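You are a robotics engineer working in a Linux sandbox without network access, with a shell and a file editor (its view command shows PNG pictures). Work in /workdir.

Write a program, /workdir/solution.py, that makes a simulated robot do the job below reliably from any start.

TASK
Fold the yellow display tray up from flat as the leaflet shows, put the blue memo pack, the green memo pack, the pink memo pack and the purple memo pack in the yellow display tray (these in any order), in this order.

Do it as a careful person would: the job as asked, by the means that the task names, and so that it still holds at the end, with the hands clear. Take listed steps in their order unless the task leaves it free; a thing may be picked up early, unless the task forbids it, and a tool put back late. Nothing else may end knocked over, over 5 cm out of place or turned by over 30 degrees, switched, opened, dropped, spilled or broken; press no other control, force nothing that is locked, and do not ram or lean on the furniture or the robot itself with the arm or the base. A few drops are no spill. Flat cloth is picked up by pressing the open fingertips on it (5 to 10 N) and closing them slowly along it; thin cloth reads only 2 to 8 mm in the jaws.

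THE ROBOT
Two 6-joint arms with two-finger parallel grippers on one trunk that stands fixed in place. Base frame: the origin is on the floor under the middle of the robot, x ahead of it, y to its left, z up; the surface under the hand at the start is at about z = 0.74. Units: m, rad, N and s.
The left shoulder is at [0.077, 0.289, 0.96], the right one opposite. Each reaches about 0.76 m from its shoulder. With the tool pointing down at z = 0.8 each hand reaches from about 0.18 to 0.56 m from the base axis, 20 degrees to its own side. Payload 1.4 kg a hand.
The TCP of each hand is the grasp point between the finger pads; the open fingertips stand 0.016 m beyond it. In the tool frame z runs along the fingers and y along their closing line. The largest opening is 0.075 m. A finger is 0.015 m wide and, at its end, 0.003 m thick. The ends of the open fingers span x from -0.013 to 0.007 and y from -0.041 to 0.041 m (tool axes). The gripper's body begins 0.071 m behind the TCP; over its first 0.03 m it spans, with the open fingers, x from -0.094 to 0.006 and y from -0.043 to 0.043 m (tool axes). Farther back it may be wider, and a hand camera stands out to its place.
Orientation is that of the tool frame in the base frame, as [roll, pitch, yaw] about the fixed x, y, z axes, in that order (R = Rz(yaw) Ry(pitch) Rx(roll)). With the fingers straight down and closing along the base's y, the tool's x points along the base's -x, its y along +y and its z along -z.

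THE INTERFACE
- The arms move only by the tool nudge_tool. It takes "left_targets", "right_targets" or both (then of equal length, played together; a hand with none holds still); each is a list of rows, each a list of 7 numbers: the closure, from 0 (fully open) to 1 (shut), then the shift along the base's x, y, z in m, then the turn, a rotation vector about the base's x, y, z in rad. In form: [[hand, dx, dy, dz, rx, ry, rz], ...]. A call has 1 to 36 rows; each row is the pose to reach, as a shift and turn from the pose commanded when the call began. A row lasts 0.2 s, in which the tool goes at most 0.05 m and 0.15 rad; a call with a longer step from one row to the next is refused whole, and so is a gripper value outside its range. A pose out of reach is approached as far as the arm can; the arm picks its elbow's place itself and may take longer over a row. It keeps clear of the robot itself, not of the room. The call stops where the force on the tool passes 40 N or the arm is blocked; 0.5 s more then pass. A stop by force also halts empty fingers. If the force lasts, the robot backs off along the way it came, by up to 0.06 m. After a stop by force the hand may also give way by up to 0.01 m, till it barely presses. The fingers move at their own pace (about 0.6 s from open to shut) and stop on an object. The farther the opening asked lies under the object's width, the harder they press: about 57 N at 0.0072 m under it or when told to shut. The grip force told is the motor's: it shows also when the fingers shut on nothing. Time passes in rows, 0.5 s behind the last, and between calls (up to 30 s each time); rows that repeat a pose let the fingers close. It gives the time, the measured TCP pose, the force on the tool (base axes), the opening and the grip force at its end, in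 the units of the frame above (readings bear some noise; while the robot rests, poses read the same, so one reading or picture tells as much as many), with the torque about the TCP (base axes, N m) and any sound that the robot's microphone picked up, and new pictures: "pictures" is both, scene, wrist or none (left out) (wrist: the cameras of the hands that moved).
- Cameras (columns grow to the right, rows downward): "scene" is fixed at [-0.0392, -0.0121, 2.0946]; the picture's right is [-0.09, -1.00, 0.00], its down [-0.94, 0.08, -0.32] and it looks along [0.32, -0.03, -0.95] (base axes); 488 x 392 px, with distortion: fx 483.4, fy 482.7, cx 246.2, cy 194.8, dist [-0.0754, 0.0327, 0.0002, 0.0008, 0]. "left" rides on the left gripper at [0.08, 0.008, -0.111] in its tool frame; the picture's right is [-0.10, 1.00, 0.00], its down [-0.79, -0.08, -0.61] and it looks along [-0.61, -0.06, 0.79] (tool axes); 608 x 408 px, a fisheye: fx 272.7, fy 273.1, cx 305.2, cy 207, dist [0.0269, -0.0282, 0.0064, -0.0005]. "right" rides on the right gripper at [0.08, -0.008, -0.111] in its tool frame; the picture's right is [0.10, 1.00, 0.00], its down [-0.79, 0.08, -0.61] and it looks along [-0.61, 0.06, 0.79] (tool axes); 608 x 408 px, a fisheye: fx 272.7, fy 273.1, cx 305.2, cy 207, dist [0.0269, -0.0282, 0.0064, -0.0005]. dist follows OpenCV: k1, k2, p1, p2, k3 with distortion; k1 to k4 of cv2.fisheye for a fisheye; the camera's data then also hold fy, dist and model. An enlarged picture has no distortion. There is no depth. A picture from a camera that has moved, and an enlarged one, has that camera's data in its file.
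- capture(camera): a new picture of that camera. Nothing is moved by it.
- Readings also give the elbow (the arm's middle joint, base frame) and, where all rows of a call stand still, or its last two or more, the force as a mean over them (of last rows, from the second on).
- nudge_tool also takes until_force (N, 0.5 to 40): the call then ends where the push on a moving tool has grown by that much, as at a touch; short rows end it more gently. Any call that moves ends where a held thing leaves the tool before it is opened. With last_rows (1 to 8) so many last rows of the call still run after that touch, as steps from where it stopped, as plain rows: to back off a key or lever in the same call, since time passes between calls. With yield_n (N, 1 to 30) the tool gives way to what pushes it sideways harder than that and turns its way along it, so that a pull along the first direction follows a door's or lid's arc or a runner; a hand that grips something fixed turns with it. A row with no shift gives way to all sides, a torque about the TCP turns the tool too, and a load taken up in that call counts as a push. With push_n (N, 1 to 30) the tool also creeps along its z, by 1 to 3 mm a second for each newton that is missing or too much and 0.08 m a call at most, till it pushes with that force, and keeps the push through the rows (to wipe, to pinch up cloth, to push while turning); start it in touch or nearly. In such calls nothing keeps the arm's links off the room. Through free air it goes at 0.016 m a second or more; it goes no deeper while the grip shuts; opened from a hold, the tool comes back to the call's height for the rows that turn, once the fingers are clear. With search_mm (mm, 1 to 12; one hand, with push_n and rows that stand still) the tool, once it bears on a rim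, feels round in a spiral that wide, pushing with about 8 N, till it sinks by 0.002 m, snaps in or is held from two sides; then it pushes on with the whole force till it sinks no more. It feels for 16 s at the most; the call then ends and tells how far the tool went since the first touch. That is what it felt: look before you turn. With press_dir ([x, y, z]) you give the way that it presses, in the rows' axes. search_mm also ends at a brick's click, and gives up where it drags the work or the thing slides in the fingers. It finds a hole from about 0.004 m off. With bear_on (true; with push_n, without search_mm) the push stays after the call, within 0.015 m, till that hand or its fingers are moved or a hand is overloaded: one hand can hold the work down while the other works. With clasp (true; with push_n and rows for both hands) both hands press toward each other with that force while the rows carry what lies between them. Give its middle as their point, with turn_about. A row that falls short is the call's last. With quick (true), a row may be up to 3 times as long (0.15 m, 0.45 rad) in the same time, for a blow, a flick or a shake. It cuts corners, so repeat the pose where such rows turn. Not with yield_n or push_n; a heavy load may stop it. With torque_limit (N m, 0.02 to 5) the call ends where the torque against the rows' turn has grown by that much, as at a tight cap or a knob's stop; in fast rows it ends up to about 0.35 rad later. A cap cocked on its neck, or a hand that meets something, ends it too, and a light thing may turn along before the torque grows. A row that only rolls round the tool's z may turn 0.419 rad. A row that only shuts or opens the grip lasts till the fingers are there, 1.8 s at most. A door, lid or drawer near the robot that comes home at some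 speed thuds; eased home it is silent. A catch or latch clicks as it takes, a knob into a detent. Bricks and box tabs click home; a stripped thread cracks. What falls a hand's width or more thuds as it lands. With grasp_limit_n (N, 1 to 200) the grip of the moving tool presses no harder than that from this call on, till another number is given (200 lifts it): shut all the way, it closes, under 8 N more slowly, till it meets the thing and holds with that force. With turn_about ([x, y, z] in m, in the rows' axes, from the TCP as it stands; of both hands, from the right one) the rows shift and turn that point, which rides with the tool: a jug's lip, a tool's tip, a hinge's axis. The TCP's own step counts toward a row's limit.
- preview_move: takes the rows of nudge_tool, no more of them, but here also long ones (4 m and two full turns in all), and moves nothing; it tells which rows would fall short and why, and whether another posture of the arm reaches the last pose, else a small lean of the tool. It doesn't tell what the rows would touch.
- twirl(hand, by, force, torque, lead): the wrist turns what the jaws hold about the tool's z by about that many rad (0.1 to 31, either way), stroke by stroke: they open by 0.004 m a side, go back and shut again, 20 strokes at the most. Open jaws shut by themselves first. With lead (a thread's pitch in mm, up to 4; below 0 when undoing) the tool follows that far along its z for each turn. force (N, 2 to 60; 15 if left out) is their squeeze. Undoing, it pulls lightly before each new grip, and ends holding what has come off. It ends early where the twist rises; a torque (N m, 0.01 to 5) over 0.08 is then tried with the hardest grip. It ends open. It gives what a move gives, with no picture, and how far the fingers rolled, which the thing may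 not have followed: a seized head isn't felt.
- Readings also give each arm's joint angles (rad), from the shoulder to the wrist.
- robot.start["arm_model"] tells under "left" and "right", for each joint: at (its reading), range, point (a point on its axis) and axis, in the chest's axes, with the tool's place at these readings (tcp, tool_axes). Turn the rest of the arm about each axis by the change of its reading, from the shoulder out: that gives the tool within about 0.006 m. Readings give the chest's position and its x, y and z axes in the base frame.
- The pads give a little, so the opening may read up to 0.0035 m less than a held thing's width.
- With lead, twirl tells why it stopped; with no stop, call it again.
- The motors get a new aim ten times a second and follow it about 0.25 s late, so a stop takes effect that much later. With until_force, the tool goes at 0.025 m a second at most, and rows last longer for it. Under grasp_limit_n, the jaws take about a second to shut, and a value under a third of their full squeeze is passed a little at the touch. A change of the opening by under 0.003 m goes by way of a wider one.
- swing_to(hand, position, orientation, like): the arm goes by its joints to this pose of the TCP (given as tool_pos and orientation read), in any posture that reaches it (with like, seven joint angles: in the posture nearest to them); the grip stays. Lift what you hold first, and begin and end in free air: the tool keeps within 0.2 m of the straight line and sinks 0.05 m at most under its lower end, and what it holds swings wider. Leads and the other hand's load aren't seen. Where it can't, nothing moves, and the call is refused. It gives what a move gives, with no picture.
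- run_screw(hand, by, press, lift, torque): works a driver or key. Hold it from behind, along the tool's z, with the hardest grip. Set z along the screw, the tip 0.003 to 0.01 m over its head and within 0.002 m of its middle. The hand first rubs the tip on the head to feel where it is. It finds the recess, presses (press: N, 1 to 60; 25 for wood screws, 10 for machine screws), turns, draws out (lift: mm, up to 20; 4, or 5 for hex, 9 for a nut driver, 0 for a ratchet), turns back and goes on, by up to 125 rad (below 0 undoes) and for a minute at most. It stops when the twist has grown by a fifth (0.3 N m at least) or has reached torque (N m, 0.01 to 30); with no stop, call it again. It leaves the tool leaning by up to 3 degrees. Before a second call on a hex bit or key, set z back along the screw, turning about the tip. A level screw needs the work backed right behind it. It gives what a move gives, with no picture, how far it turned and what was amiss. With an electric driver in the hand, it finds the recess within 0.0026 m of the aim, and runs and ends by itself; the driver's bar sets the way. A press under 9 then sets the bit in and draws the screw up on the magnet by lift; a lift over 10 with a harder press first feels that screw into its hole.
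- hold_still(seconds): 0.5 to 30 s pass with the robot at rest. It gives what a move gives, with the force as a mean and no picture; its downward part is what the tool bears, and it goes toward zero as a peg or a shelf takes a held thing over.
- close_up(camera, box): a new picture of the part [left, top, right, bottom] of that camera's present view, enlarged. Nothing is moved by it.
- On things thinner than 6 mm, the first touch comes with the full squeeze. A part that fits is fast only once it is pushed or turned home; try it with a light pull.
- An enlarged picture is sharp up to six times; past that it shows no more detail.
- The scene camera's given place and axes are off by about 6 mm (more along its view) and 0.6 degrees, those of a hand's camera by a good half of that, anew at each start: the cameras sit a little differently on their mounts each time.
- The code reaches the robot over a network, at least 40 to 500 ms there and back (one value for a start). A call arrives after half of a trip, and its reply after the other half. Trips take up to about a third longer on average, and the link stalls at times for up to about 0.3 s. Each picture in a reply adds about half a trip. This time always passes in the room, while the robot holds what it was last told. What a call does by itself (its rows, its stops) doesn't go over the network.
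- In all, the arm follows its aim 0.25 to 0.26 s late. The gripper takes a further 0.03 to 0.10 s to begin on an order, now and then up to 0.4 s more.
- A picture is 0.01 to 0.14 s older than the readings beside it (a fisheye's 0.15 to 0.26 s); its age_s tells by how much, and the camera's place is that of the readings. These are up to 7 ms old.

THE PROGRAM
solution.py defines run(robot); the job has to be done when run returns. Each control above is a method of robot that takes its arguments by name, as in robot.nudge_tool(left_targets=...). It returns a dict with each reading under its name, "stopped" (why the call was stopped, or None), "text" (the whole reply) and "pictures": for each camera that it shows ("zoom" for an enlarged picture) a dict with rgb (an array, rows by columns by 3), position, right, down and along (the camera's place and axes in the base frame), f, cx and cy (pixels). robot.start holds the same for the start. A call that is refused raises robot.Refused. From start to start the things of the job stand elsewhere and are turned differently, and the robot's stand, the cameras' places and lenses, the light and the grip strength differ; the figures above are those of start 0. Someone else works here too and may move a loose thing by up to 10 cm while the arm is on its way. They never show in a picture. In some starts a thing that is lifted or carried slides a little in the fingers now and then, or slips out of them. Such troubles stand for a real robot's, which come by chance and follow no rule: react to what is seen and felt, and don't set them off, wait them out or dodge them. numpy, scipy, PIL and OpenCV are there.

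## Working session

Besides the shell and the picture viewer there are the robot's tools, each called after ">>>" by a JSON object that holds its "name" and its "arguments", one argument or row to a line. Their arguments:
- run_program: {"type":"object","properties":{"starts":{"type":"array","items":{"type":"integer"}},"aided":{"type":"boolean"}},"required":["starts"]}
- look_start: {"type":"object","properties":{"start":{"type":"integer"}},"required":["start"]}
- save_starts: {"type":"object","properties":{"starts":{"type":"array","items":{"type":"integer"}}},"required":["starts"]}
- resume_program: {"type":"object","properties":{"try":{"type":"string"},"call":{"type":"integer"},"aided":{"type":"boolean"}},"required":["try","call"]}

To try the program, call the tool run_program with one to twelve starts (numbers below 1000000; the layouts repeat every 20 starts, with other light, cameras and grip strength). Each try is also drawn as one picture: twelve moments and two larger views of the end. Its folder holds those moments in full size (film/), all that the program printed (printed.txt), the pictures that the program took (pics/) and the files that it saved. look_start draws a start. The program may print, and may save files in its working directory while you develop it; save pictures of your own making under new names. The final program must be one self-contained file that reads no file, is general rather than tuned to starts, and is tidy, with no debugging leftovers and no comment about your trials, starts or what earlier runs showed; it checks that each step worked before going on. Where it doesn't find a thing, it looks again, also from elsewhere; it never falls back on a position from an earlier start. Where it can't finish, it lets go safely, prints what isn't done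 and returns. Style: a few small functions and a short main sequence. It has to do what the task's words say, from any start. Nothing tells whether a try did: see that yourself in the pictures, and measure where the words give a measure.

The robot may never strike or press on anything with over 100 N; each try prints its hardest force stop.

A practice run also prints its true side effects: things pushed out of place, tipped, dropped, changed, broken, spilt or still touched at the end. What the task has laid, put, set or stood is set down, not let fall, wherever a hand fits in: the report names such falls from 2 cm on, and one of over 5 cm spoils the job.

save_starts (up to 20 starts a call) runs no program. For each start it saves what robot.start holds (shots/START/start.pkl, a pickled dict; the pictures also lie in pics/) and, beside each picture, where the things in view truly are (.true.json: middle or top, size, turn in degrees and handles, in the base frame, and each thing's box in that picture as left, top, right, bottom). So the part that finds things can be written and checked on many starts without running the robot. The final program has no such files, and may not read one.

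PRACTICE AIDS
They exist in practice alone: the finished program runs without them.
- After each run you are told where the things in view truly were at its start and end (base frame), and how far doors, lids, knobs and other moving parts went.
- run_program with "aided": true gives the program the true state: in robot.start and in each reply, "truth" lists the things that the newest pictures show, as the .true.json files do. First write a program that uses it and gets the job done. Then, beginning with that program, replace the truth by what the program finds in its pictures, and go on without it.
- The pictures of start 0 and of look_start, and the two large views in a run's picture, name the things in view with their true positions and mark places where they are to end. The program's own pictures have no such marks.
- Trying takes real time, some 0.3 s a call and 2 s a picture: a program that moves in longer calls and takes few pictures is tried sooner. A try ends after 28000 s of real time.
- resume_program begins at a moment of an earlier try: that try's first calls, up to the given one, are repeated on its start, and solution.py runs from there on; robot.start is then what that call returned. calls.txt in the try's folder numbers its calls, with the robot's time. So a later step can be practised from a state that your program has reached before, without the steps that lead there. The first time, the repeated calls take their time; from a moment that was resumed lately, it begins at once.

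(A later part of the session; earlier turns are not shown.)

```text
truly, at the start (base frame, m): yellow display tray middle [0.338, -0.1, 0.741], turned 80.0 degrees; blue memo pack middle [0.252, 0.253, 0.754], turned -101.0 degrees; yellow display tray inside top [0.334, -0.1, 0.743], turned 80.0 degrees; green memo pack middle [0.432, 0.32, 0.754], turned -21.0 degrees; pink memo pack middle [0.258, -0.434, 0.754], turned -56.0 degrees; purple memo pack middle [0.451, -0.444, 0.754], turned 73.0 degrees; yellow display tray left wall top middle [0.308, -0.268, 0.741], turned to 0.0 degrees (shut 90.0, open 0.0); yellow display tray left inner wall middle [0.303, -0.294, 0.741], turned to 0.0 degrees (shut 90.0, open 0.0); yellow display tray left outer wall middle [0.313, -0.241, 0.741], turned to 0.0 degrees (shut 90.0, open 0.0); yellow display tray right back ear middle [0.247, 0.078, 0.741], turned to 0.0 degrees (shut 90.0, open 0.0); yellow display tray right outer wall middle [0.364, 0.04, 0.741], turned to 0.0 degrees (shut 90.0, open 0.0); yellow display tray right wall top middle [0.368, 0.067, 0.741], turned to 0.0 degrees (shut 90.0, open 0.0); yellow display tray left front ear middle [0.43, -0.279, 0.741], turned to 0.0 degrees (shut 90.0, open 0.0); yellow display tray right inner wall middle [0.373, 0.093, 0.741], turned to 0.0 degrees (shut 90.0, open 0.0); yellow display tray left back ear middle [0.19, -0.236, 0.741], turned to 0.0 degrees (shut 90.0, open 0.0); yellow display tray back wall middle [0.217, -0.079, 0.741], turned to 0.0 degrees (shut 90.0, open 0.0)
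truly, at the end (base frame, m): yellow display tray middle [0.361, 0.003, 0.741], turned 88.0 degrees; blue memo pack middle [0.408, 0.057, 0.757], turned 177.0 degrees; yellow display tray inside top [0.357, 0.003, 0.743], turned 88.0 degrees; green memo pack middle [0.327, 0.06, 0.757], turned 178.0 degrees; pink memo pack middle [0.319, -0.047, 0.757], turned -2.0 degrees; purple memo pack middle [0.399, -0.055, 0.757], turned 178.0 degrees; yellow display tray right wall top middle [0.366, 0.118, 0.789], turned to 90.7 degrees (shut 90.0, open 0.0); yellow display tray left wall top middle [0.357, -0.112, 0.79], turned to 83.8 degrees (shut 90.0, open 0.0); yellow display tray right outer wall middle [0.366, 0.122, 0.766], turned to 89.4 degrees (shut 90.0, open 0.0); yellow display tray right front ear middle [0.42, 0.116, 0.765], turned to 89.7 degrees (shut 90.0, open 0.0); yellow display tray right inner wall middle [0.365, 0.114, 0.766], turned to 88.5 degrees (shut 90.0, open 0.0); yellow display tray left front ear middle [0.412, -0.114, 0.765], turned to 89.7 degrees (shut 90.0, open 0.0); yellow display tray right back ear middle [0.31, 0.12, 0.767], turned to 89.7 degrees (shut 90.0, open 0.0); yellow display tray left outer wall middle [0.357, -0.115, 0.766], turned to 89.4 degrees (shut 90.0, open 0.0); yellow display tray left inner wall middle [0.357, -0.108, 0.767], turned to 95.3 degrees (shut 90.0, open 0.0); yellow display tray left back ear middle [0.302, -0.11, 0.767], turned to 89.7 degrees (shut 90.0, open 0.0)
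truly, parts that move: yellow display tray left wall top turns from 90 (shut) to 0 (open) degrees: 0 at the start, -0.5 to 99.2 on the way, 83.8 at the end; yellow display tray left inner wall turns from 90 (shut) to 0 (open) degrees: 0 at the start, 0 to 109.6 on the way, 95.3 at the end; yellow display tray left outer wall turns from 90 (shut) to 0 (open) degrees: 0 at the start, 0 to 91.3 on the way, 89.4 at the end; yellow display tray right back ear turns from 90 (shut) to 0 (open) degrees: 0 at the start, -8 to 146.5 on the way, 89.7 at the end; yellow display tray right outer wall turns from 90 (shut) to 0 (open) degrees: 0 at the start, 0 to 90.8 on the way, 89.4 at the end; yellow display tray right wall top turns from 90 (shut) to 0 (open) degrees: 0 at the start, -0.1 to 98.7 on the way, 90.7 at the end; yellow display tray left front ear turns from 90 (shut) to 0 (open) degrees: 0 at the start, -0.7 to 158.3 on the way, 89.7 at the end; yellow display tray right inner wall turns from 90 (shut) to 0 (open) degrees: 0 at the start, 0 to 110.1 on the way, 88.5 at the end

start 106: the program ran to its end; ended at 995 s after 390 calls; force stops 2, the hardest at 40 N; side effects: none; picture: runs/067_start106/film.png
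truly, at the start (base frame, m): yellow display tray middle [0.412, -0.182, 0.741], turned 113.0 degrees; blue memo pack middle [0.422, 0.198, 0.754], turned 139.0 degrees; yellow display tray inside top [0.408, -0.184, 0.743], turned 113.0 degrees; green memo pack middle [0.627, 0.207, 0.754], turned -144.0 degrees; pink memo pack middle [0.508, -0.473, 0.754], turned 4.0 degrees; purple memo pack middle [0.695, -0.434, 0.754], turned 37.0 degrees; yellow display tray right inner wall middle [0.334, -0.002, 0.741], turned to 0.0 degrees (shut 90.0, open 0.0); yellow display tray right wall top middle [0.344, -0.026, 0.741], turned to 0.0 degrees (shut 90.0, open 0.0); yellow display tray right back ear middle [0.237, -0.084, 0.741], turned to 0.0 degrees (shut 90.0, open 0.0); yellow display tray right outer wall middle [0.355, -0.052, 0.741], turned to 0.0 degrees (shut 90.0, open 0.0); yellow display tray right front ear middle [0.46, 0.013, 0.741], turned to 0.0 degrees (shut 90.0, open 0.0); yellow display tray left back ear middle [0.364, -0.377, 0.741], turned to 0.0 degrees (shut 90.0, open 0.0); yellow display tray back wall middle [0.299, -0.231, 0.741], turned to 0.0 degrees (shut 90.0, open 0.0); yellow display tray front wall middle [0.525, -0.133, 0.741], turned to 0.0 degrees (shut 90.0, open 0.0); yellow display tray left inner wall middle [0.49, -0.363, 0.741], turned to 0.0 degrees (shut 90.0, open 0.0); yellow display tray left wall top middle [0.479, -0.338, 0.741], turned to 0.0 degrees (shut 90.0, open 0.0)
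truly, at the end (base frame, m): yellow display tray middle [0.363, 0.003, 0.741], turned 91.0 degrees; blue memo pack middle [0.404, 0.061, 0.757], turned 0.0 degrees; yellow display tray inside top [0.359, 0.003, 0.743], turned 91.0 degrees; green memo pack middle [0.324, 0.059, 0.757], turned -179.0 degrees; pink memo pack middle [0.401, -0.049, 0.757], turned 180.0 degrees; purple memo pack middle [0.32, -0.054, 0.757], turned 180.0 degrees; yellow display tray right wall top middle [0.362, 0.118, 0.789], turned to 92.6 degrees (shut 90.0, open 0.0); yellow display tray right outer wall middle [0.362, 0.121, 0.766], turned to 89.4 degrees (shut 90.0, open 0.0); yellow display tray left wall top middle [0.364, -0.112, 0.789], turned to 94.1 degrees (shut 90.0, open 0.0); yellow display tray right front ear middle [0.417, 0.118, 0.765], turned to 89.7 degrees (shut 90.0, open 0.0); yellow display tray right inner wall middle [0.362, 0.114, 0.766], turned to 86.5 degrees (shut 90.0, open 0.0); yellow display tray right back ear middle [0.306, 0.117, 0.767], turned to 89.7 degrees (shut 90.0, open 0.0); yellow display tray left outer wall middle [0.364, -0.116, 0.766], turned to 89.4 degrees (shut 90.0, open 0.0); yellow display tray left front ear middle [0.419, -0.112, 0.765], turned to 89.7 degrees (shut 90.0, open 0.0); yellow display tray left inner wall middle [0.364, -0.109, 0.765], turned to 85.1 degrees (shut 90.0, open 0.0); yellow display tray left back ear middle [0.309, -0.113, 0.767], turned to 89.7 degrees (shut 90.0, open 0.0)
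truly, parts that move: yellow display tray right inner wall turns from 90 (shut) to 0 (open) degrees: 0 at the start, 0 to 110.8 on the way, 86.5 at the end; yellow display tray right wall top turns from 90 (shut) to 0 (open) degrees: 0 at the start, -0.2 to 99.9 on the way, 92.6 at the end; yellow display tray right back ear turns from 90 (shut) to 0 (open) degrees: 0 at the start, -10.8 to 145.8 on the way, 89.7 at the end; yellow display tray right outer wall turns from 90 (shut) to 0 (open) degrees: 0 at the start, 0 to 90.9 on the way, 89.4 at the end; yellow display tray right front ear turns from 90 (shut) to 0 (open) degrees: 0 at the start, 0 to 147.1 on the way, 89.7 at the end; yellow display tray left back ear turns from 90 (shut) to 0 (open) degrees: 0 at the start, -10.8 to 144.3 on the way, 89.7 at the end; yellow display tray back wall turns from 90 (shut) to 0 (open) degrees: 0 at the start, 0 to 136.2 on the way, 86.1 at the end; yellow display tray front wall turns from 90 (shut) to 0 (open) degrees: 0 at the start, 0 to 93.5 on the way, 89.2 at the end

start 107: the program ran to its end; ended at 996 s after 349 calls; force stops 0; side effects: none; picture: runs/067_start107/film.png
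truly, at the start (base frame, m): yellow display tray middle [0.352, 0.023, 0.741], turned -86.0 degrees; blue memo pack middle [0.238, 0.399, 0.754], turned -57.0 degrees; yellow display tray inside top [0.356, 0.023, 0.743], turned -86.0 degrees; green memo pack middle [0.457, 0.378, 0.754], turned 33.0 degrees; pink memo pack middle [0.393, -0.23, 0.754], turned -83.0 degrees; purple memo pack middle [0.536, -0.302, 0.754], turned -16.0 degrees; yellow display tray left inner wall middle [0.338, 0.219, 0.741], turned to 0.0 degrees (shut 90.0, open 0.0); yellow display tray left wall top middle [0.339, 0.192, 0.741], turned to 0.0 degrees (shut 90.0, open 0.0); yellow display tray left outer wall middle [0.341, 0.165, 0.741], turned to 0.0 degrees (shut 90.0, open 0.0); yellow display tray right outer wall middle [0.362, -0.119, 0.741], turned to 0.0 degrees (shut 90.0, open 0.0); yellow display tray right wall top middle [0.364, -0.147, 0.741], turned to 0.0 degrees (shut 90.0, open 0.0); yellow display tray left front ear middle [0.219, 0.173, 0.741], turned to 0.0 degrees (shut 90.0, open 0.0); yellow display tray right inner wall middle [0.366, -0.173, 0.741], turned to 0.0 degrees (shut 90.0, open 0.0); yellow display tray right front ear middle [0.242, -0.145, 0.741], turned to 0.0 degrees (shut 90.0, open 0.0); yellow display tray left back ear middle [0.462, 0.191, 0.741], turned to 0.0 degrees (shut 90.0, open 0.0); yellow display tray front wall middle [0.229, 0.014, 0.741], turned to 0.0 degrees (shut 90.0, open 0.0)
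truly, at the end (base frame, m): yellow display tray middle [0.364, 0.0, 0.741], turned -89.0 degrees; blue memo pack middle [0.326, 0.055, 0.757], turned -179.0 degrees; yellow display tray inside top [0.368, 0.0, 0.743], turned -89.0 degrees; green memo pack middle [0.407, 0.058, 0.757], turned 1.0 degrees; pink memo pack middle [0.407, -0.048, 0.757], turned 1.0 degrees; purple memo pack middle [0.322, -0.056, 0.757], turned 0.0 degrees; yellow display tray right wall top middle [0.365, -0.116, 0.789], turned to 94.7 degrees (shut 90.0, open 0.0); yellow display tray left wall top middle [0.362, 0.115, 0.789], turned to 92.4 degrees (shut 90.0, open 0.0); yellow display tray right outer wall middle [0.365, -0.119, 0.766], turned to 89.4 degrees (shut 90.0, open 0.0); yellow display tray right back ear middle [0.42, -0.115, 0.765], turned to 89.7 degrees (shut 90.0, open 0.0); yellow display tray left outer wall middle [0.362, 0.118, 0.766], turned to 89.4 degrees (shut 90.0, open 0.0); yellow display tray left back ear middle [0.417, 0.115, 0.765], turned to 89.7 degrees (shut 90.0, open 0.0); yellow display tray right inner wall middle [0.365, -0.112, 0.765], turned to 84.4 degrees (shut 90.0, open 0.0); yellow display tray left inner wall middle [0.362, 0.111, 0.766], turned to 86.8 degrees (shut 90.0, open 0.0); yellow display tray right front ear middle [0.309, -0.116, 0.767], turned to 89.7 degrees (shut 90.0, open 0.0); yellow display tray left front ear middle [0.307, 0.114, 0.767], turned to 89.7 degrees (shut 90.0, open 0.0)
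truly, parts that move: yellow display tray left inner wall turns from 90 (shut) to 0 (open) degrees: 0 at the start, 0 to 110 on the way, 86.8 at the end; yellow display tray left wall top turns from 90 (shut) to 0 (open) degrees: 0 at the start, -0.2 to 98.9 on the way, 92.4 at the end; yellow display tray left outer wall turns from 90 (shut) to 0 (open) degrees: 0 at the start, -0.1 to 90 on the way, 89.4 at the end; yellow display tray right outer wall turns from 90 (shut) to 0 (open) degrees: 0 at the start, -2.2 to 92.6 on the way, 89.4 at the end; yellow display tray right wall top turns from 90 (shut) to 0 (open) degrees: 0 at the start, -0.3 to 99.9 on the way, 94.7 at the end; yellow display tray left front ear turns from 90 (shut) to 0 (open) degrees: 0 at the start, -7.4 to 147.9 on the way, 89.7 at the end; yellow display tray right inner wall turns from 90 (shut) to 0 (open) degrees: 0 at the start, 0 to 109.8 on the way, 84.4 at the end; yellow display tray right front ear turns from 90 (shut) to 0 (open) degrees: 0 at the start, -7.4 to 144.5 on the way, 89.7 at the end

start 108: the program ran to its end; ended at 929 s after 378 calls; force stops 0; side effects: none; picture: runs/067_start108/film.png
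truly, at the start (base frame, m): yellow display tray middle [0.364, 0.115, 0.741], turned 105.0 degrees; blue memo pack middle [0.367, 0.439, 0.754], turned 48.0 degrees; yellow display tray inside top [0.36, 0.113, 0.743], turned 105.0 degrees; green memo pack middle [0.598, 0.379, 0.754], turned 149.0 degrees; pink memo pack middle [0.27, -0.272, 0.754], turned -128.0 degrees; purple memo pack middle [0.635, -0.264, 0.754], turned -159.0 degrees; yellow display tray left back ear middle [0.289, -0.072, 0.741], turned to 0.0 degrees (shut 90.0, open 0.0); yellow display tray left wall top middle [0.409, -0.049, 0.741], turned to 0.0 degrees (shut 90.0, open 0.0); yellow display tray left inner wall middle [0.417, -0.075, 0.741], turned to 0.0 degrees (shut 90.0, open 0.0); yellow display tray left outer wall middle [0.402, -0.023, 0.741], turned to 0.0 degrees (shut 90.0, open 0.0); yellow display tray right outer wall middle [0.326, 0.252, 0.741], turned to 0.0 degrees (shut 90.0, open 0.0); yellow display tray right wall top middle [0.319, 0.278, 0.741], turned to 0.0 degrees (shut 90.0, open 0.0); yellow display tray back wall middle [0.246, 0.082, 0.741], turned to 0.0 degrees (shut 90.0, open 0.0); yellow display tray right inner wall middle [0.312, 0.304, 0.741], turned to 0.0 degrees (shut 90.0, open 0.0); yellow display tray right back ear middle [0.204, 0.236, 0.741], turned to 0.0 degrees (shut 90.0, open 0.0); yellow display tray right front ear middle [0.439, 0.301, 0.741], turned to 0.0 degrees (shut 90.0, open 0.0)
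truly, at the end (base frame, m): yellow display tray middle [0.351, 0.006, 0.741], turned 87.0 degrees; blue memo pack middle [0.398, 0.058, 0.757], turned -2.0 degrees; yellow display tray inside top [0.347, 0.006, 0.743], turned 87.0 degrees; green memo pack middle [0.317, 0.067, 0.757], turned -3.0 degrees; pink memo pack middle [0.387, -0.049, 0.757], turned -2.0 degrees; purple memo pack middle [0.306, -0.045, 0.757], turned -3.0 degrees; yellow display tray right wall top middle [0.358, 0.121, 0.79], turned to 85.9 degrees (shut 90.0, open 0.0); yellow display tray right outer wall middle [0.358, 0.124, 0.766], turned to 89.4 degrees (shut 90.0, open 0.0); yellow display tray right front ear middle [0.412, 0.118, 0.766], turned to 89.7 degrees (shut 90.0, open 0.0); yellow display tray right inner wall middle [0.357, 0.117, 0.766], turned to 93.2 degrees (shut 90.0, open 0.0); yellow display tray left wall top middle [0.345, -0.109, 0.789], turned to 93.3 degrees (shut 90.0, open 0.0); yellow display tray right back ear middle [0.302, 0.124, 0.767], turned to 89.7 degrees (shut 90.0, open 0.0); yellow display tray left front ear middle [0.4, -0.112, 0.766], turned to 89.7 degrees (shut 90.0, open 0.0); yellow display tray left outer wall middle [0.345, -0.112, 0.766], turned to 89.4 degrees (shut 90.0, open 0.0); yellow display tray left inner wall middle [0.345, -0.105, 0.766], turned to 85.8 degrees (shut 90.0, open 0.0); yellow display tray left back ear middle [0.29, -0.106, 0.767], turned to 89.7 degrees (shut 90.0, open 0.0)
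truly, parts that move: yellow display tray left back ear turns from 90 (shut) to 0 (open) degrees: 0 at the start, -6 to 158.3 on the way, 89.7 at the end; yellow display tray left wall top turns from 90 (shut) to 0 (open) degrees: 0 at the start, -0.1 to 99 on the way, 93.3 at the end; yellow display tray left inner wall turns from 90 (shut) to 0 (open) degrees: 0 at the start, 0 to 109.7 on the way, 85.8 at the end; yellow display tray left outer wall turns from 90 (shut) to 0 (open) degrees: 0 at the start, -0.7 to 93.1 on the way, 89.4 at the end; yellow display tray right outer wall turns from 90 (shut) to 0 (open) degrees: 0 at the start, -0.1 to 91 on the way, 89.4 at the end; yellow display tray right wall top turns from 90 (shut) to 0 (open) degrees: 0 at the start, -0.4 to 99.5 on the way, 85.9 at the end; yellow display tray back wall turns from 90 (shut) to 0 (open) degrees: 0 at the start, 0 to 137.6 on the way, 86.1 at the end; yellow display tray right inner wall turns from 90 (shut) to 0 (open) degrees: 0 at the start, 0 to 110.4 on the way, 93.2 at the end

start 109: the program ran to its end; ended at 1058 s after 370 calls; force stops 1, the hardest at 40 N; side effects: none; picture: runs/067_start109/film.png
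truly, at the start (base frame, m): yellow display tray middle [0.328, 0.114, 0.741], turned -104.0 degrees; blue memo pack middle [0.384, 0.397, 0.754], turned 33.0 degrees; yellow display tray inside top [0.332, 0.113, 0.743], turned -104.0 degrees; green memo pack middle [0.584, 0.328, 0.754], turned -97.0 degrees; pink memo pack middle [0.272, -0.269, 0.754], turned 38.0 degrees; purple memo pack middle [0.489, -0.351, 0.754], turned -175.0 degrees; yellow display tray right inner wall middle [0.281, -0.078, 0.741], turned to 0.0 degrees (shut 90.0, open 0.0); yellow display tray right wall top middle [0.287, -0.051, 0.741], turned to 0.0 degrees (shut 90.0, open 0.0); yellow display tray front wall middle [0.208, 0.143, 0.741], turned to 0.0 degrees (shut 90.0, open 0.0); yellow display tray right outer wall middle [0.294, -0.025, 0.741], turned to 0.0 degrees (shut 90.0, open 0.0); yellow display tray left outer wall middle [0.362, 0.252, 0.741], turned to 0.0 degrees (shut 90.0, open 0.0); yellow display tray right front ear middle [0.171, -0.013, 0.741], turned to 0.0 degrees (shut 90.0, open 0.0); yellow display tray left front ear middle [0.247, 0.298, 0.741], turned to 0.0 degrees (shut 90.0, open 0.0); yellow display tray left wall top middle [0.368, 0.279, 0.741], turned to 0.0 degrees (shut 90.0, open 0.0); yellow display tray left inner wall middle [0.374, 0.305, 0.741], turned to 0.0 degrees (shut 90.0, open 0.0); yellow display tray right back ear middle [0.408, -0.071, 0.741], turned to 0.0 degrees (shut 90.0, open 0.0)
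truly, at the end (base frame, m): yellow display tray middle [0.353, -0.003, 0.741], turned -90.0 degrees; blue memo pack middle [0.396, 0.049, 0.757], turned 1.0 degrees; yellow display tray inside top [0.357, -0.003, 0.743], turned -90.0 degrees; green memo pack middle [0.315, 0.051, 0.757], turned 180.0 degrees; pink memo pack middle [0.392, -0.054, 0.757], turned 180.0 degrees; purple memo pack middle [0.31, -0.06, 0.757], turned -180.0 degrees; yellow display tray right wall top middle [0.353, -0.118, 0.789], turned to 94.0 degrees (shut 90.0, open 0.0); yellow display tray left wall top middle [0.354, 0.113, 0.79], turned to 87.0 degrees (shut 90.0, open 0.0); yellow display tray left back ear middle [0.409, 0.112, 0.765], turned to 89.7 degrees (shut 90.0, open 0.0); yellow display tray right outer wall middle [0.353, -0.121, 0.766], turned to 89.4 degrees (shut 90.0, open 0.0); yellow display tray right back ear middle [0.407, -0.118, 0.765], turned to 89.7 degrees (shut 90.0, open 0.0); yellow display tray left outer wall middle [0.354, 0.116, 0.766], turned to 89.4 degrees (shut 90.0, open 0.0); yellow display tray left inner wall middle [0.354, 0.109, 0.766], turned to 92.1 degrees (shut 90.0, open 0.0); yellow display tray right inner wall middle [0.353, -0.114, 0.765], turned to 85.2 degrees (shut 90.0, open 0.0); yellow display tray right front ear middle [0.297, -0.117, 0.767], turned to 89.7 degrees (shut 90.0, open 0.0); yellow display tray left front ear middle [0.298, 0.113, 0.767], turned to 89.7 degrees (shut 90.0, open 0.0)
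truly, parts that move: yellow display tray right inner wall turns from 90 (shut) to 0 (open) degrees: 0 at the start, 0 to 109.9 on the way, 85.2 at the end; yellow display tray right wall top turns from 90 (shut) to 0 (open) degrees: 0 at the start, -0.8 to 99.9 on the way, 94 at the end; yellow display tray front wall turns from 90 (shut) to 0 (open) degrees: 0 at the start, 0 to 136.5 on the way, 86.1 at the end; yellow display tray right outer wall turns from 90 (shut) to 0 (open) degrees: 0 at the start, 0 to 92.1 on the way, 89.4 at the end; yellow display tray left outer wall turns from 90 (shut) to 0 (open) degrees: 0 at the start, 0 to 91 on the way, 89.4 at the end; yellow display tray right front ear turns from 90 (shut) to 0 (open) degrees: 0 at the start, -10.6 to 144.6 on the way, 89.7 at the end; yellow display tray left front ear turns from 90 (shut) to 0 (open) degrees: 0 at the start, -10.6 to 144.6 on the way, 89.7 at the end; yellow display tray left wall top turns from 90 (shut) to 0 (open) degrees: 0 at the start, -0.3 to 99.6 on the way, 87 at the end
```

```bash
cd /workdir; for d in runs/067_*; do echo "$d: printed=[$(cat $d/printed.txt | head -c 300)]"; done; ls runs/067_start105; head -c 1500 runs/067_start105/calls.txt; for d in runs/067_*; do echo $d $(grep -c -i click $d/calls.txt) $(grep -i -c "left the tool" $d/calls.txt) $(grep -i -c "thud" $d/calls.txt); done
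```

```text
runs/067_start100: printed=[]
runs/067_start101: printed=[]
runs/067_start102: printed=[]
runs/067_start103: printed=[]
runs/067_start104: printed=[]
runs/067_start105: printed=[]
runs/067_start106: printed=[]
runs/067_start107: printed=[]
runs/067_start108: printed=[]
runs/067_start109: printed=[]
calls.txt
film
film.png
pics
printed.txt
solution.py
1 5.5 s nudge_tool
2 5.7 s capture
3 6.0 s capture
4 13.2 s nudge_tool
5 13.4 s capture
6 13.7 s capture
7 20.4 s nudge_tool
8 20.6 s capture
9 20.9 s capture
10 27.3 s nudge_tool
11 27.5 s capture
12 27.8 s capture
13 32.0 s nudge_tool
14 32.2 s capture
15 32.5 s capture
16 38.4 s nudge_tool
17 38.6 s capture
18 40.5 s nudge_tool
19 40.7 s capture
20 42.9 s nudge_tool
21 43.1 s capture
22 49.6 s nudge_tool
23 52.1 s nudge_tool
24 55.9 s nudge_tool
25 61.8 s nudge_tool
26 62.0 s capture
27 62.3 s capture
28 70.8 s nudge_tool
29 71.0 s capture
30 71.2 s capture
31 75.4 s nudge_tool
32 75.6 s capture
33 75.9 s capture
34 82.0 s nudge_tool
35 82.2 s capture
36 84.2 s nudge_tool
37 84.4 s capture
38 91.7 s nudge_tool
39 94.2 s nudge_tool
40 98.0 s nudge_tool
41 103.7 s nudge_tool
42 103.9 s capture
43 104.2 s capture
44 112.6 s nudge_tool
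45 112.8 s capture
46 113.1 s capture
47 117.3 s nudge_tool
48 117.5 s capture
49 117.8 s capture
50 122.8 s nudge_tool
51 123.0 s capture
52 123.4 s capture
53 126.5 s nudge_tool
54 131.3 s nudge_tool
55 132.8 s nudge_tool
56 134.2 s nudge_tool
57 138.1 s nudge_tool
58 141.9 s nudge_tool
59 145.4 s nudge_tool
60 145.6 s capture
61 145.9 s capture
62 154.2 s nudge_tool
63 154.4 s capture
64 154.7 s capture
65 158.8 s nudge_tool
66 158.9 s capture
67 159.3 s capture
68 165.0 s nudge_tool
69 165.2 s capture
70 168.7 s nudge_tool
71 174.1 s nudge_tool
72 174.3 s capture
73 176.2 s nudge_tool
74 176.3 s capture
75 178.9 s nudge_tool
76 181.4 s nudgeruns/067_start100 0 0 0
runs/067_start101 0 0 0
runs/067_start102 0 0 0
runs/067_start103 0 0 0
runs/067_start104 0 0 0
runs/067_start105 0 0 0
runs/067_start106 0 0 0
runs/067_start107 0 0 0
runs/067_start108 0 0 0
runs/067_start109 0 0 0
```

View /workdir/runs/067_start105/film.png

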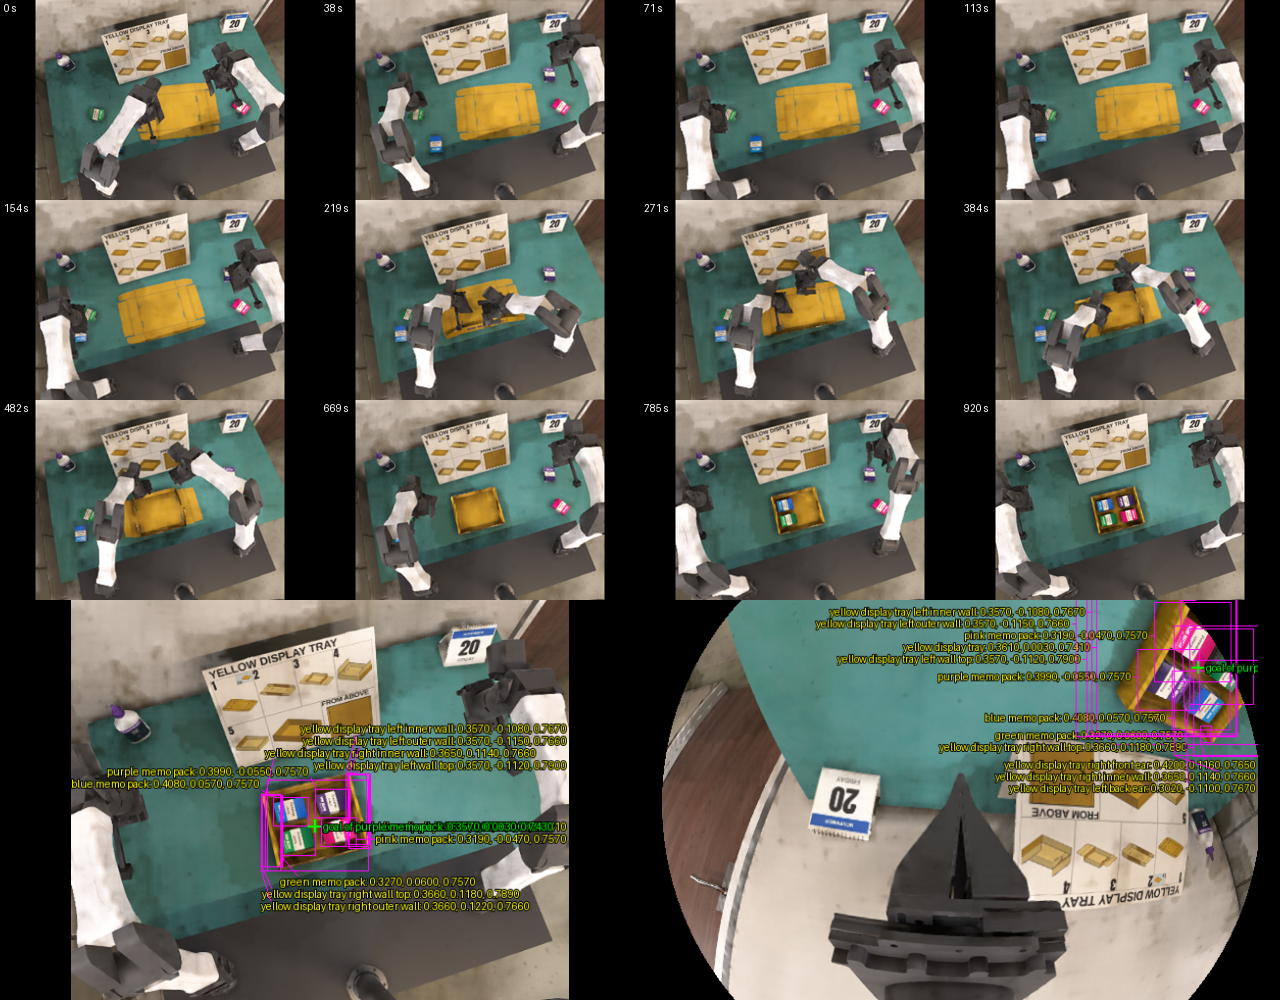

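```bash
cd /workdir && ls runs/067_start105/film && cat > ends.py <<'E'
import sys,glob
from PIL import Image,ImageDraw
ds=sorted(glob.glob(f'runs/{sys.argv[1]}_*'))
W=Image.new('RGB',(4*400,((len(ds)+3)//4)*320))
for i,d in enumerate(ds):
    fs=sorted(f for f in glob.glob(d+'/film/*') if f.endswith(('.png','.jpg')))
    ims=[(f,Image.open(f)) for f in fs]
    f,im=ims[11] if len(ims)>=12 else ims[-1]
    w,h=im.size
    im=im.convert('RGB').crop((w*0.25,h*0.3,w*0.75,h*0.8)).resize((400,320),Image.LANCZOS)
    ImageDraw.Draw(im).text((4,4),d[-8:],fill='white')
    W.paste(im,(i%4*400,i//4*320))
W.save('v/ends.png')
E
python3 ends.py 067
```

```text
00_0s.png
01_38s.png
02_71s.png
03_113s.png
04_154s.png
05_219s.png
06_271s.png
07_384s.png
08_482s.png
09_669s.png
10_785s.png
11_920s.png
```

View /workdir/v/ends.png

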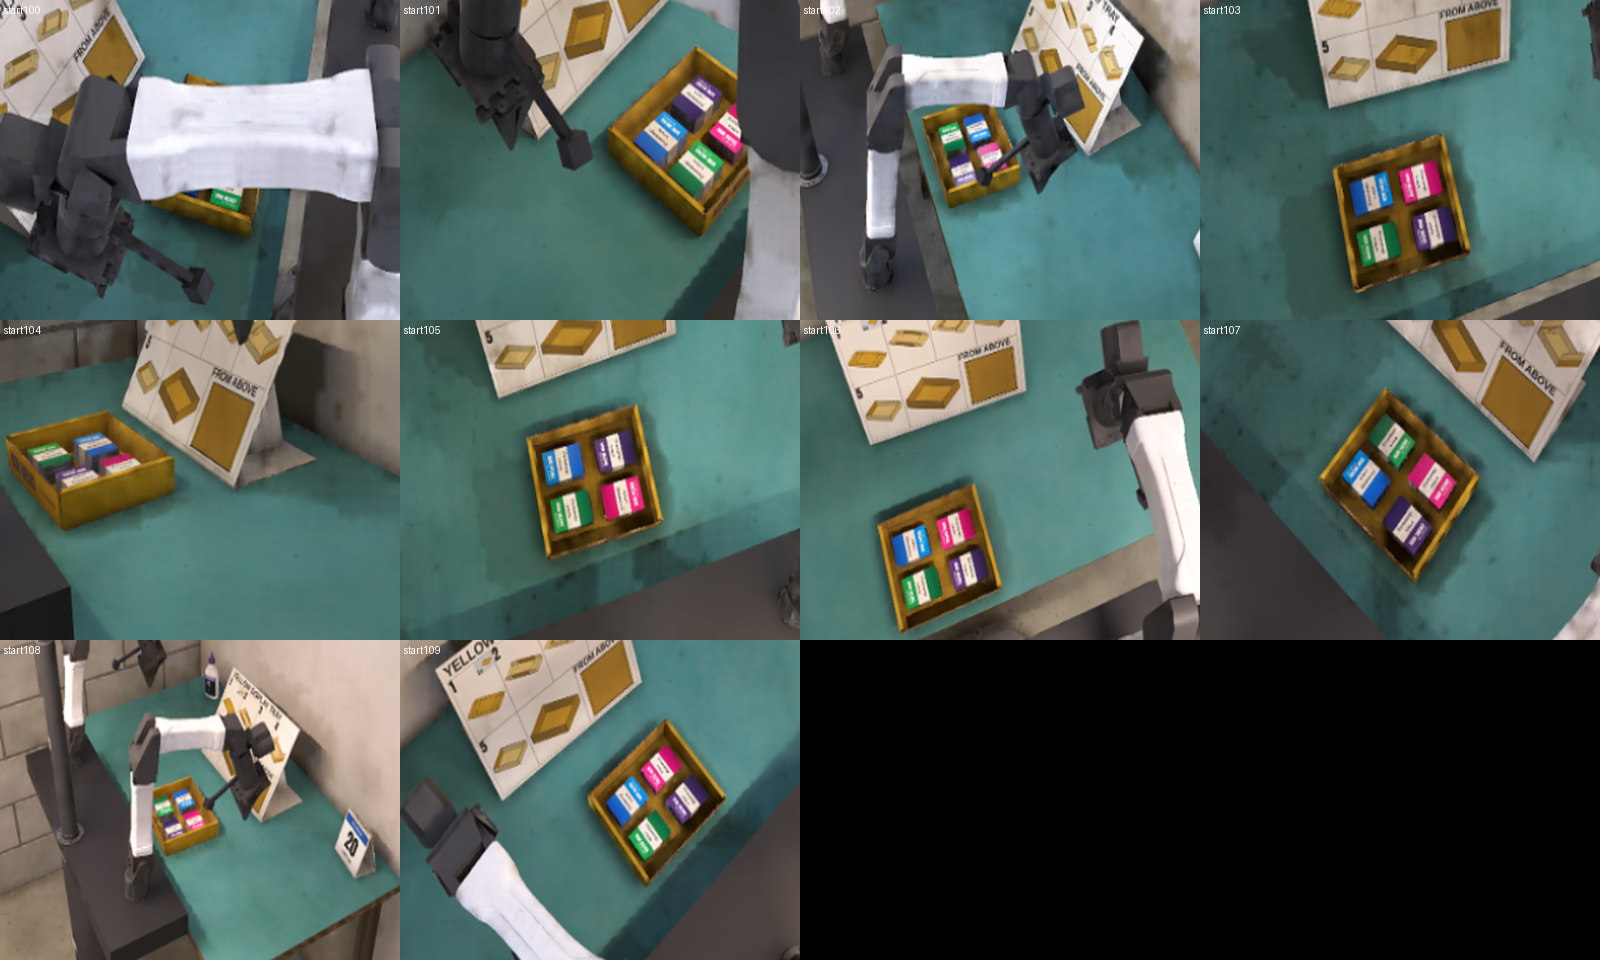

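>>> {"name": "run_program", "arguments": {
  "starts": [110,111,112,113,114,115,116,117,118,119]
}}

```text
start 110: the program ran to its end; ended at 1197 s after 433 calls; force stops 1, the hardest at 40 N; side effects: none; picture: runs/068_start110/film.png
truly, at the start (base frame, m): yellow display tray middle [0.407, -0.028, 0.741], turned -75.0 degrees; blue memo pack middle [0.265, 0.334, 0.754], turned 126.0 degrees; yellow display tray inside top [0.411, -0.027, 0.743], turned -75.0 degrees; green memo pack middle [0.515, 0.284, 0.754], turned 143.0 degrees; pink memo pack middle [0.274, -0.313, 0.754], turned -170.0 degrees; purple memo pack middle [0.532, -0.32, 0.754], turned -156.0 degrees; yellow display tray right front ear middle [0.331, -0.214, 0.741], turned to 0.0 degrees (shut 90.0, open 0.0); yellow display tray right outer wall middle [0.444, -0.166, 0.741], turned to 0.0 degrees (shut 90.0, open 0.0); yellow display tray right wall top middle [0.451, -0.192, 0.741], turned to 0.0 degrees (shut 90.0, open 0.0); yellow display tray right inner wall middle [0.458, -0.218, 0.741], turned to 0.0 degrees (shut 90.0, open 0.0); yellow display tray front wall middle [0.288, -0.06, 0.741], turned to 0.0 degrees (shut 90.0, open 0.0); yellow display tray left front ear middle [0.249, 0.095, 0.741], turned to 0.0 degrees (shut 90.0, open 0.0); yellow display tray left outer wall middle [0.371, 0.109, 0.741], turned to 0.0 degrees (shut 90.0, open 0.0); yellow display tray left wall top middle [0.364, 0.136, 0.741], turned to 0.0 degrees (shut 90.0, open 0.0); yellow display tray left inner wall middle [0.357, 0.162, 0.741], turned to 0.0 degrees (shut 90.0, open 0.0); yellow display tray right back ear middle [0.566, -0.151, 0.741], turned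 to 0.0 degrees (shut 90.0, open 0.0)
truly, at the end (base frame, m): yellow display tray middle [0.375, 0.014, 0.741], turned -91.0 degrees; blue memo pack middle [0.337, 0.061, 0.757], turned -1.0 degrees; yellow display tray inside top [0.379, 0.014, 0.743], turned -91.0 degrees; green memo pack middle [0.417, 0.068, 0.757], turned -1.0 degrees; pink memo pack middle [0.416, -0.041, 0.757], turned -1.0 degrees; purple memo pack middle [0.334, -0.042, 0.757], turned -1.0 degrees; yellow display tray left wall top middle [0.377, 0.129, 0.789], turned to 94.7 degrees (shut 90.0, open 0.0); yellow display tray left outer wall middle [0.377, 0.132, 0.766], turned to 89.4 degrees (shut 90.0, open 0.0); yellow display tray left back ear middle [0.432, 0.128, 0.766], turned to 89.7 degrees (shut 90.0, open 0.0); yellow display tray left inner wall middle [0.377, 0.125, 0.765], turned to 84.5 degrees (shut 90.0, open 0.0); yellow display tray right wall top middle [0.373, -0.102, 0.789], turned to 94.9 degrees (shut 90.0, open 0.0); yellow display tray left front ear middle [0.322, 0.13, 0.767], turned to 89.7 degrees (shut 90.0, open 0.0); yellow display tray right outer wall middle [0.373, -0.105, 0.766], turned to 89.4 degrees (shut 90.0, open 0.0); yellow display tray right back ear middle [0.428, -0.102, 0.766], turned to 89.7 degrees (shut 90.0, open 0.0); yellow display tray right inner wall middle [0.373, -0.098, 0.765], turned to 84.3 degrees (shut 90.0, open 0.0); yellow display tray right front ear middle [0.318, -0.101, 0.767], turned to 89.7 degrees (shut 90.0, open 0.0)
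truly, parts that move: yellow display tray right front ear turns from 90 (shut) to 0 (open) degrees: 0 at the start, -5.3 to 148.9 on the way, 89.7 at the end; yellow display tray right outer wall turns from 90 (shut) to 0 (open) degrees: 0 at the start, 0 to 91.1 on the way, 89.4 at the end; yellow display tray right wall top turns from 90 (shut) to 0 (open) degrees: 0 at the start, -0.3 to 99.9 on the way, 94.9 at the end; yellow display tray right inner wall turns from 90 (shut) to 0 (open) degrees: 0 at the start, 0 to 109.9 on the way, 84.3 at the end; yellow display tray front wall turns from 90 (shut) to 0 (open) degrees: 0 at the start, 0 to 134.3 on the way, 86.1 at the end; yellow display tray left front ear turns from 90 (shut) to 0 (open) degrees: 0 at the start, -5.3 to 148.3 on the way, 89.7 at the end; yellow display tray left outer wall turns from 90 (shut) to 0 (open) degrees: 0 at the start, 0 to 92.9 on the way, 89.4 at the end; yellow display tray left wall top turns from 90 (shut) to 0 (open) degrees: 0 at the start, -0.4 to 99.5 on the way, 94.7 at the end

start 111: the program ran to its end; ended at 953 s after 352 calls; force stops 0; side effects: none; picture: runs/068_start111/film.png
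truly, at the start (base frame, m): yellow display tray middle [0.387, 0.013, 0.741], turned -63.0 degrees; blue memo pack middle [0.356, 0.348, 0.754], turned 82.0 degrees; yellow display tray inside top [0.39, 0.015, 0.743], turned -63.0 degrees; green memo pack middle [0.521, 0.359, 0.754], turned -152.0 degrees; pink memo pack middle [0.29, -0.354, 0.754], turned -46.0 degrees; purple memo pack middle [0.443, -0.425, 0.754], turned -104.0 degrees; yellow display tray right front ear middle [0.349, -0.184, 0.741], turned to 0.0 degrees (shut 90.0, open 0.0); yellow display tray left outer wall middle [0.323, 0.141, 0.741], turned to 0.0 degrees (shut 90.0, open 0.0); yellow display tray left wall top middle [0.311, 0.165, 0.741], turned to 0.0 degrees (shut 90.0, open 0.0); yellow display tray left inner wall middle [0.299, 0.189, 0.741], turned to 0.0 degrees (shut 90.0, open 0.0); yellow display tray right wall top middle [0.463, -0.139, 0.741], turned to 0.0 degrees (shut 90.0, open 0.0); yellow display tray right outer wall middle [0.45, -0.114, 0.741], turned to 0.0 degrees (shut 90.0, open 0.0); yellow display tray right inner wall middle [0.475, -0.163, 0.741], turned to 0.0 degrees (shut 90.0, open 0.0); yellow display tray left front ear middle [0.206, 0.102, 0.741], turned to 0.0 degrees (shut 90.0, open 0.0); yellow display tray front wall middle [0.276, -0.042, 0.741], turned to 0.0 degrees (shut 90.0, open 0.0); yellow display tray left back ear middle [0.424, 0.211, 0.741], turned to 0.0 degrees (shut 90.0, open 0.0)
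truly, at the end (base frame, m): yellow display tray middle [0.358, 0.003, 0.741], turned -92.0 degrees; blue memo pack middle [0.403, 0.058, 0.757], turned -1.0 degrees; yellow display tray inside top [0.362, 0.003, 0.743], turned -92.0 degrees; green memo pack middle [0.319, 0.062, 0.757], turned 180.0 degrees; pink memo pack middle [0.314, -0.047, 0.757], turned -2.0 degrees; purple memo pack middle [0.393, -0.054, 0.757], turned -1.0 degrees; yellow display tray left wall top middle [0.362, 0.118, 0.79], turned to 90.0 degrees (shut 90.0, open 0.0); yellow display tray left back ear middle [0.416, 0.117, 0.766], turned to 89.7 degrees (shut 90.0, open 0.0); yellow display tray left outer wall middle [0.362, 0.122, 0.766], turned to 89.4 degrees (shut 90.0, open 0.0); yellow display tray right wall top middle [0.355, -0.112, 0.79], turned to 89.6 degrees (shut 90.0, open 0.0); yellow display tray left inner wall middle [0.361, 0.114, 0.766], turned to 89.2 degrees (shut 90.0, open 0.0); yellow display tray left front ear middle [0.306, 0.12, 0.767], turned to 89.7 degrees (shut 90.0, open 0.0); yellow display tray right back ear middle [0.41, -0.114, 0.766], turned to 89.7 degrees (shut 90.0, open 0.0); yellow display tray right outer wall middle [0.355, -0.115, 0.766], turned to 89.4 degrees (shut 90.0, open 0.0); yellow display tray right inner wall middle [0.355, -0.108, 0.766], turned to 89.6 degrees (shut 90.0, open 0.0); yellow display tray right front ear middle [0.299, -0.11, 0.767], turned to 89.7 degrees (shut 90.0, open 0.0)
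truly, parts that move: yellow display tray right front ear turns from 90 (shut) to 0 (open) degrees: 0 at the start, -8.4 to 149.9 on the way, 89.7 at the end; yellow display tray left outer wall turns from 90 (shut) to 0 (open) degrees: 0 at the start, 0 to 90.8 on the way, 89.4 at the end; yellow display tray left wall top turns from 90 (shut) to 0 (open) degrees: 0 at the start, -0.2 to 100 on the way, 90 at the end; yellow display tray left inner wall turns from 90 (shut) to 0 (open) degrees: 0 at the start, 0 to 108.7 on the way, 89.2 at the end; yellow display tray right wall top turns from 90 (shut) to 0 (open) degrees: 0 at the start, -0.3 to 99.8 on the way, 89.6 at the end; yellow display tray right outer wall turns from 90 (shut) to 0 (open) degrees: 0 at the start, -0.7 to 91.5 on the way, 89.4 at the end; yellow display tray right inner wall turns from 90 (shut) to 0 (open) degrees: 0 at the start, 0 to 109.4 on the way, 89.6 at the end; yellow display tray left front ear turns from 90 (shut) to 0 (open) degrees: 0 at the start, -8.4 to 144 on the way, 89.7 at the end

start 112: the program ran to its end; ended at 938 s after 367 calls; force stops 0; side effects: none; picture: runs/068_start112/film.png
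truly, at the start (base frame, m): yellow display tray middle [0.377, -0.124, 0.741], turned 91.0 degrees; blue memo pack middle [0.451, 0.154, 0.754], turned 177.0 degrees; yellow display tray inside top [0.373, -0.125, 0.743], turned 91.0 degrees; green memo pack middle [0.287, 0.349, 0.754], turned 168.0 degrees; pink memo pack middle [0.269, -0.498, 0.754], turned -90.0 degrees; purple memo pack middle [0.417, -0.5, 0.754], turned -149.0 degrees; yellow display tray right back ear middle [0.252, 0.032, 0.741], turned to 0.0 degrees (shut 90.0, open 0.0); yellow display tray right outer wall middle [0.374, 0.018, 0.741], turned to 0.0 degrees (shut 90.0, open 0.0); yellow display tray right wall top middle [0.373, 0.045, 0.741], turned to 0.0 degrees (shut 90.0, open 0.0); yellow display tray right inner wall middle [0.373, 0.072, 0.741], turned to 0.0 degrees (shut 90.0, open 0.0); yellow display tray left back ear middle [0.259, -0.287, 0.741], turned to 0.0 degrees (shut 90.0, open 0.0); yellow display tray left outer wall middle [0.381, -0.267, 0.741], turned to 0.0 degrees (shut 90.0, open 0.0); yellow display tray back wall middle [0.254, -0.127, 0.741], turned to 0.0 degrees (shut 90.0, open 0.0); yellow display tray left wall top middle [0.381, -0.294, 0.741], turned to 0.0 degrees (shut 90.0, open 0.0); yellow display tray left inner wall middle [0.382, -0.321, 0.741], turned to 0.0 degrees (shut 90.0, open 0.0); yellow display tray right front ear middle [0.495, 0.038, 0.741], turned to 0.0 degrees (shut 90.0, open 0.0)
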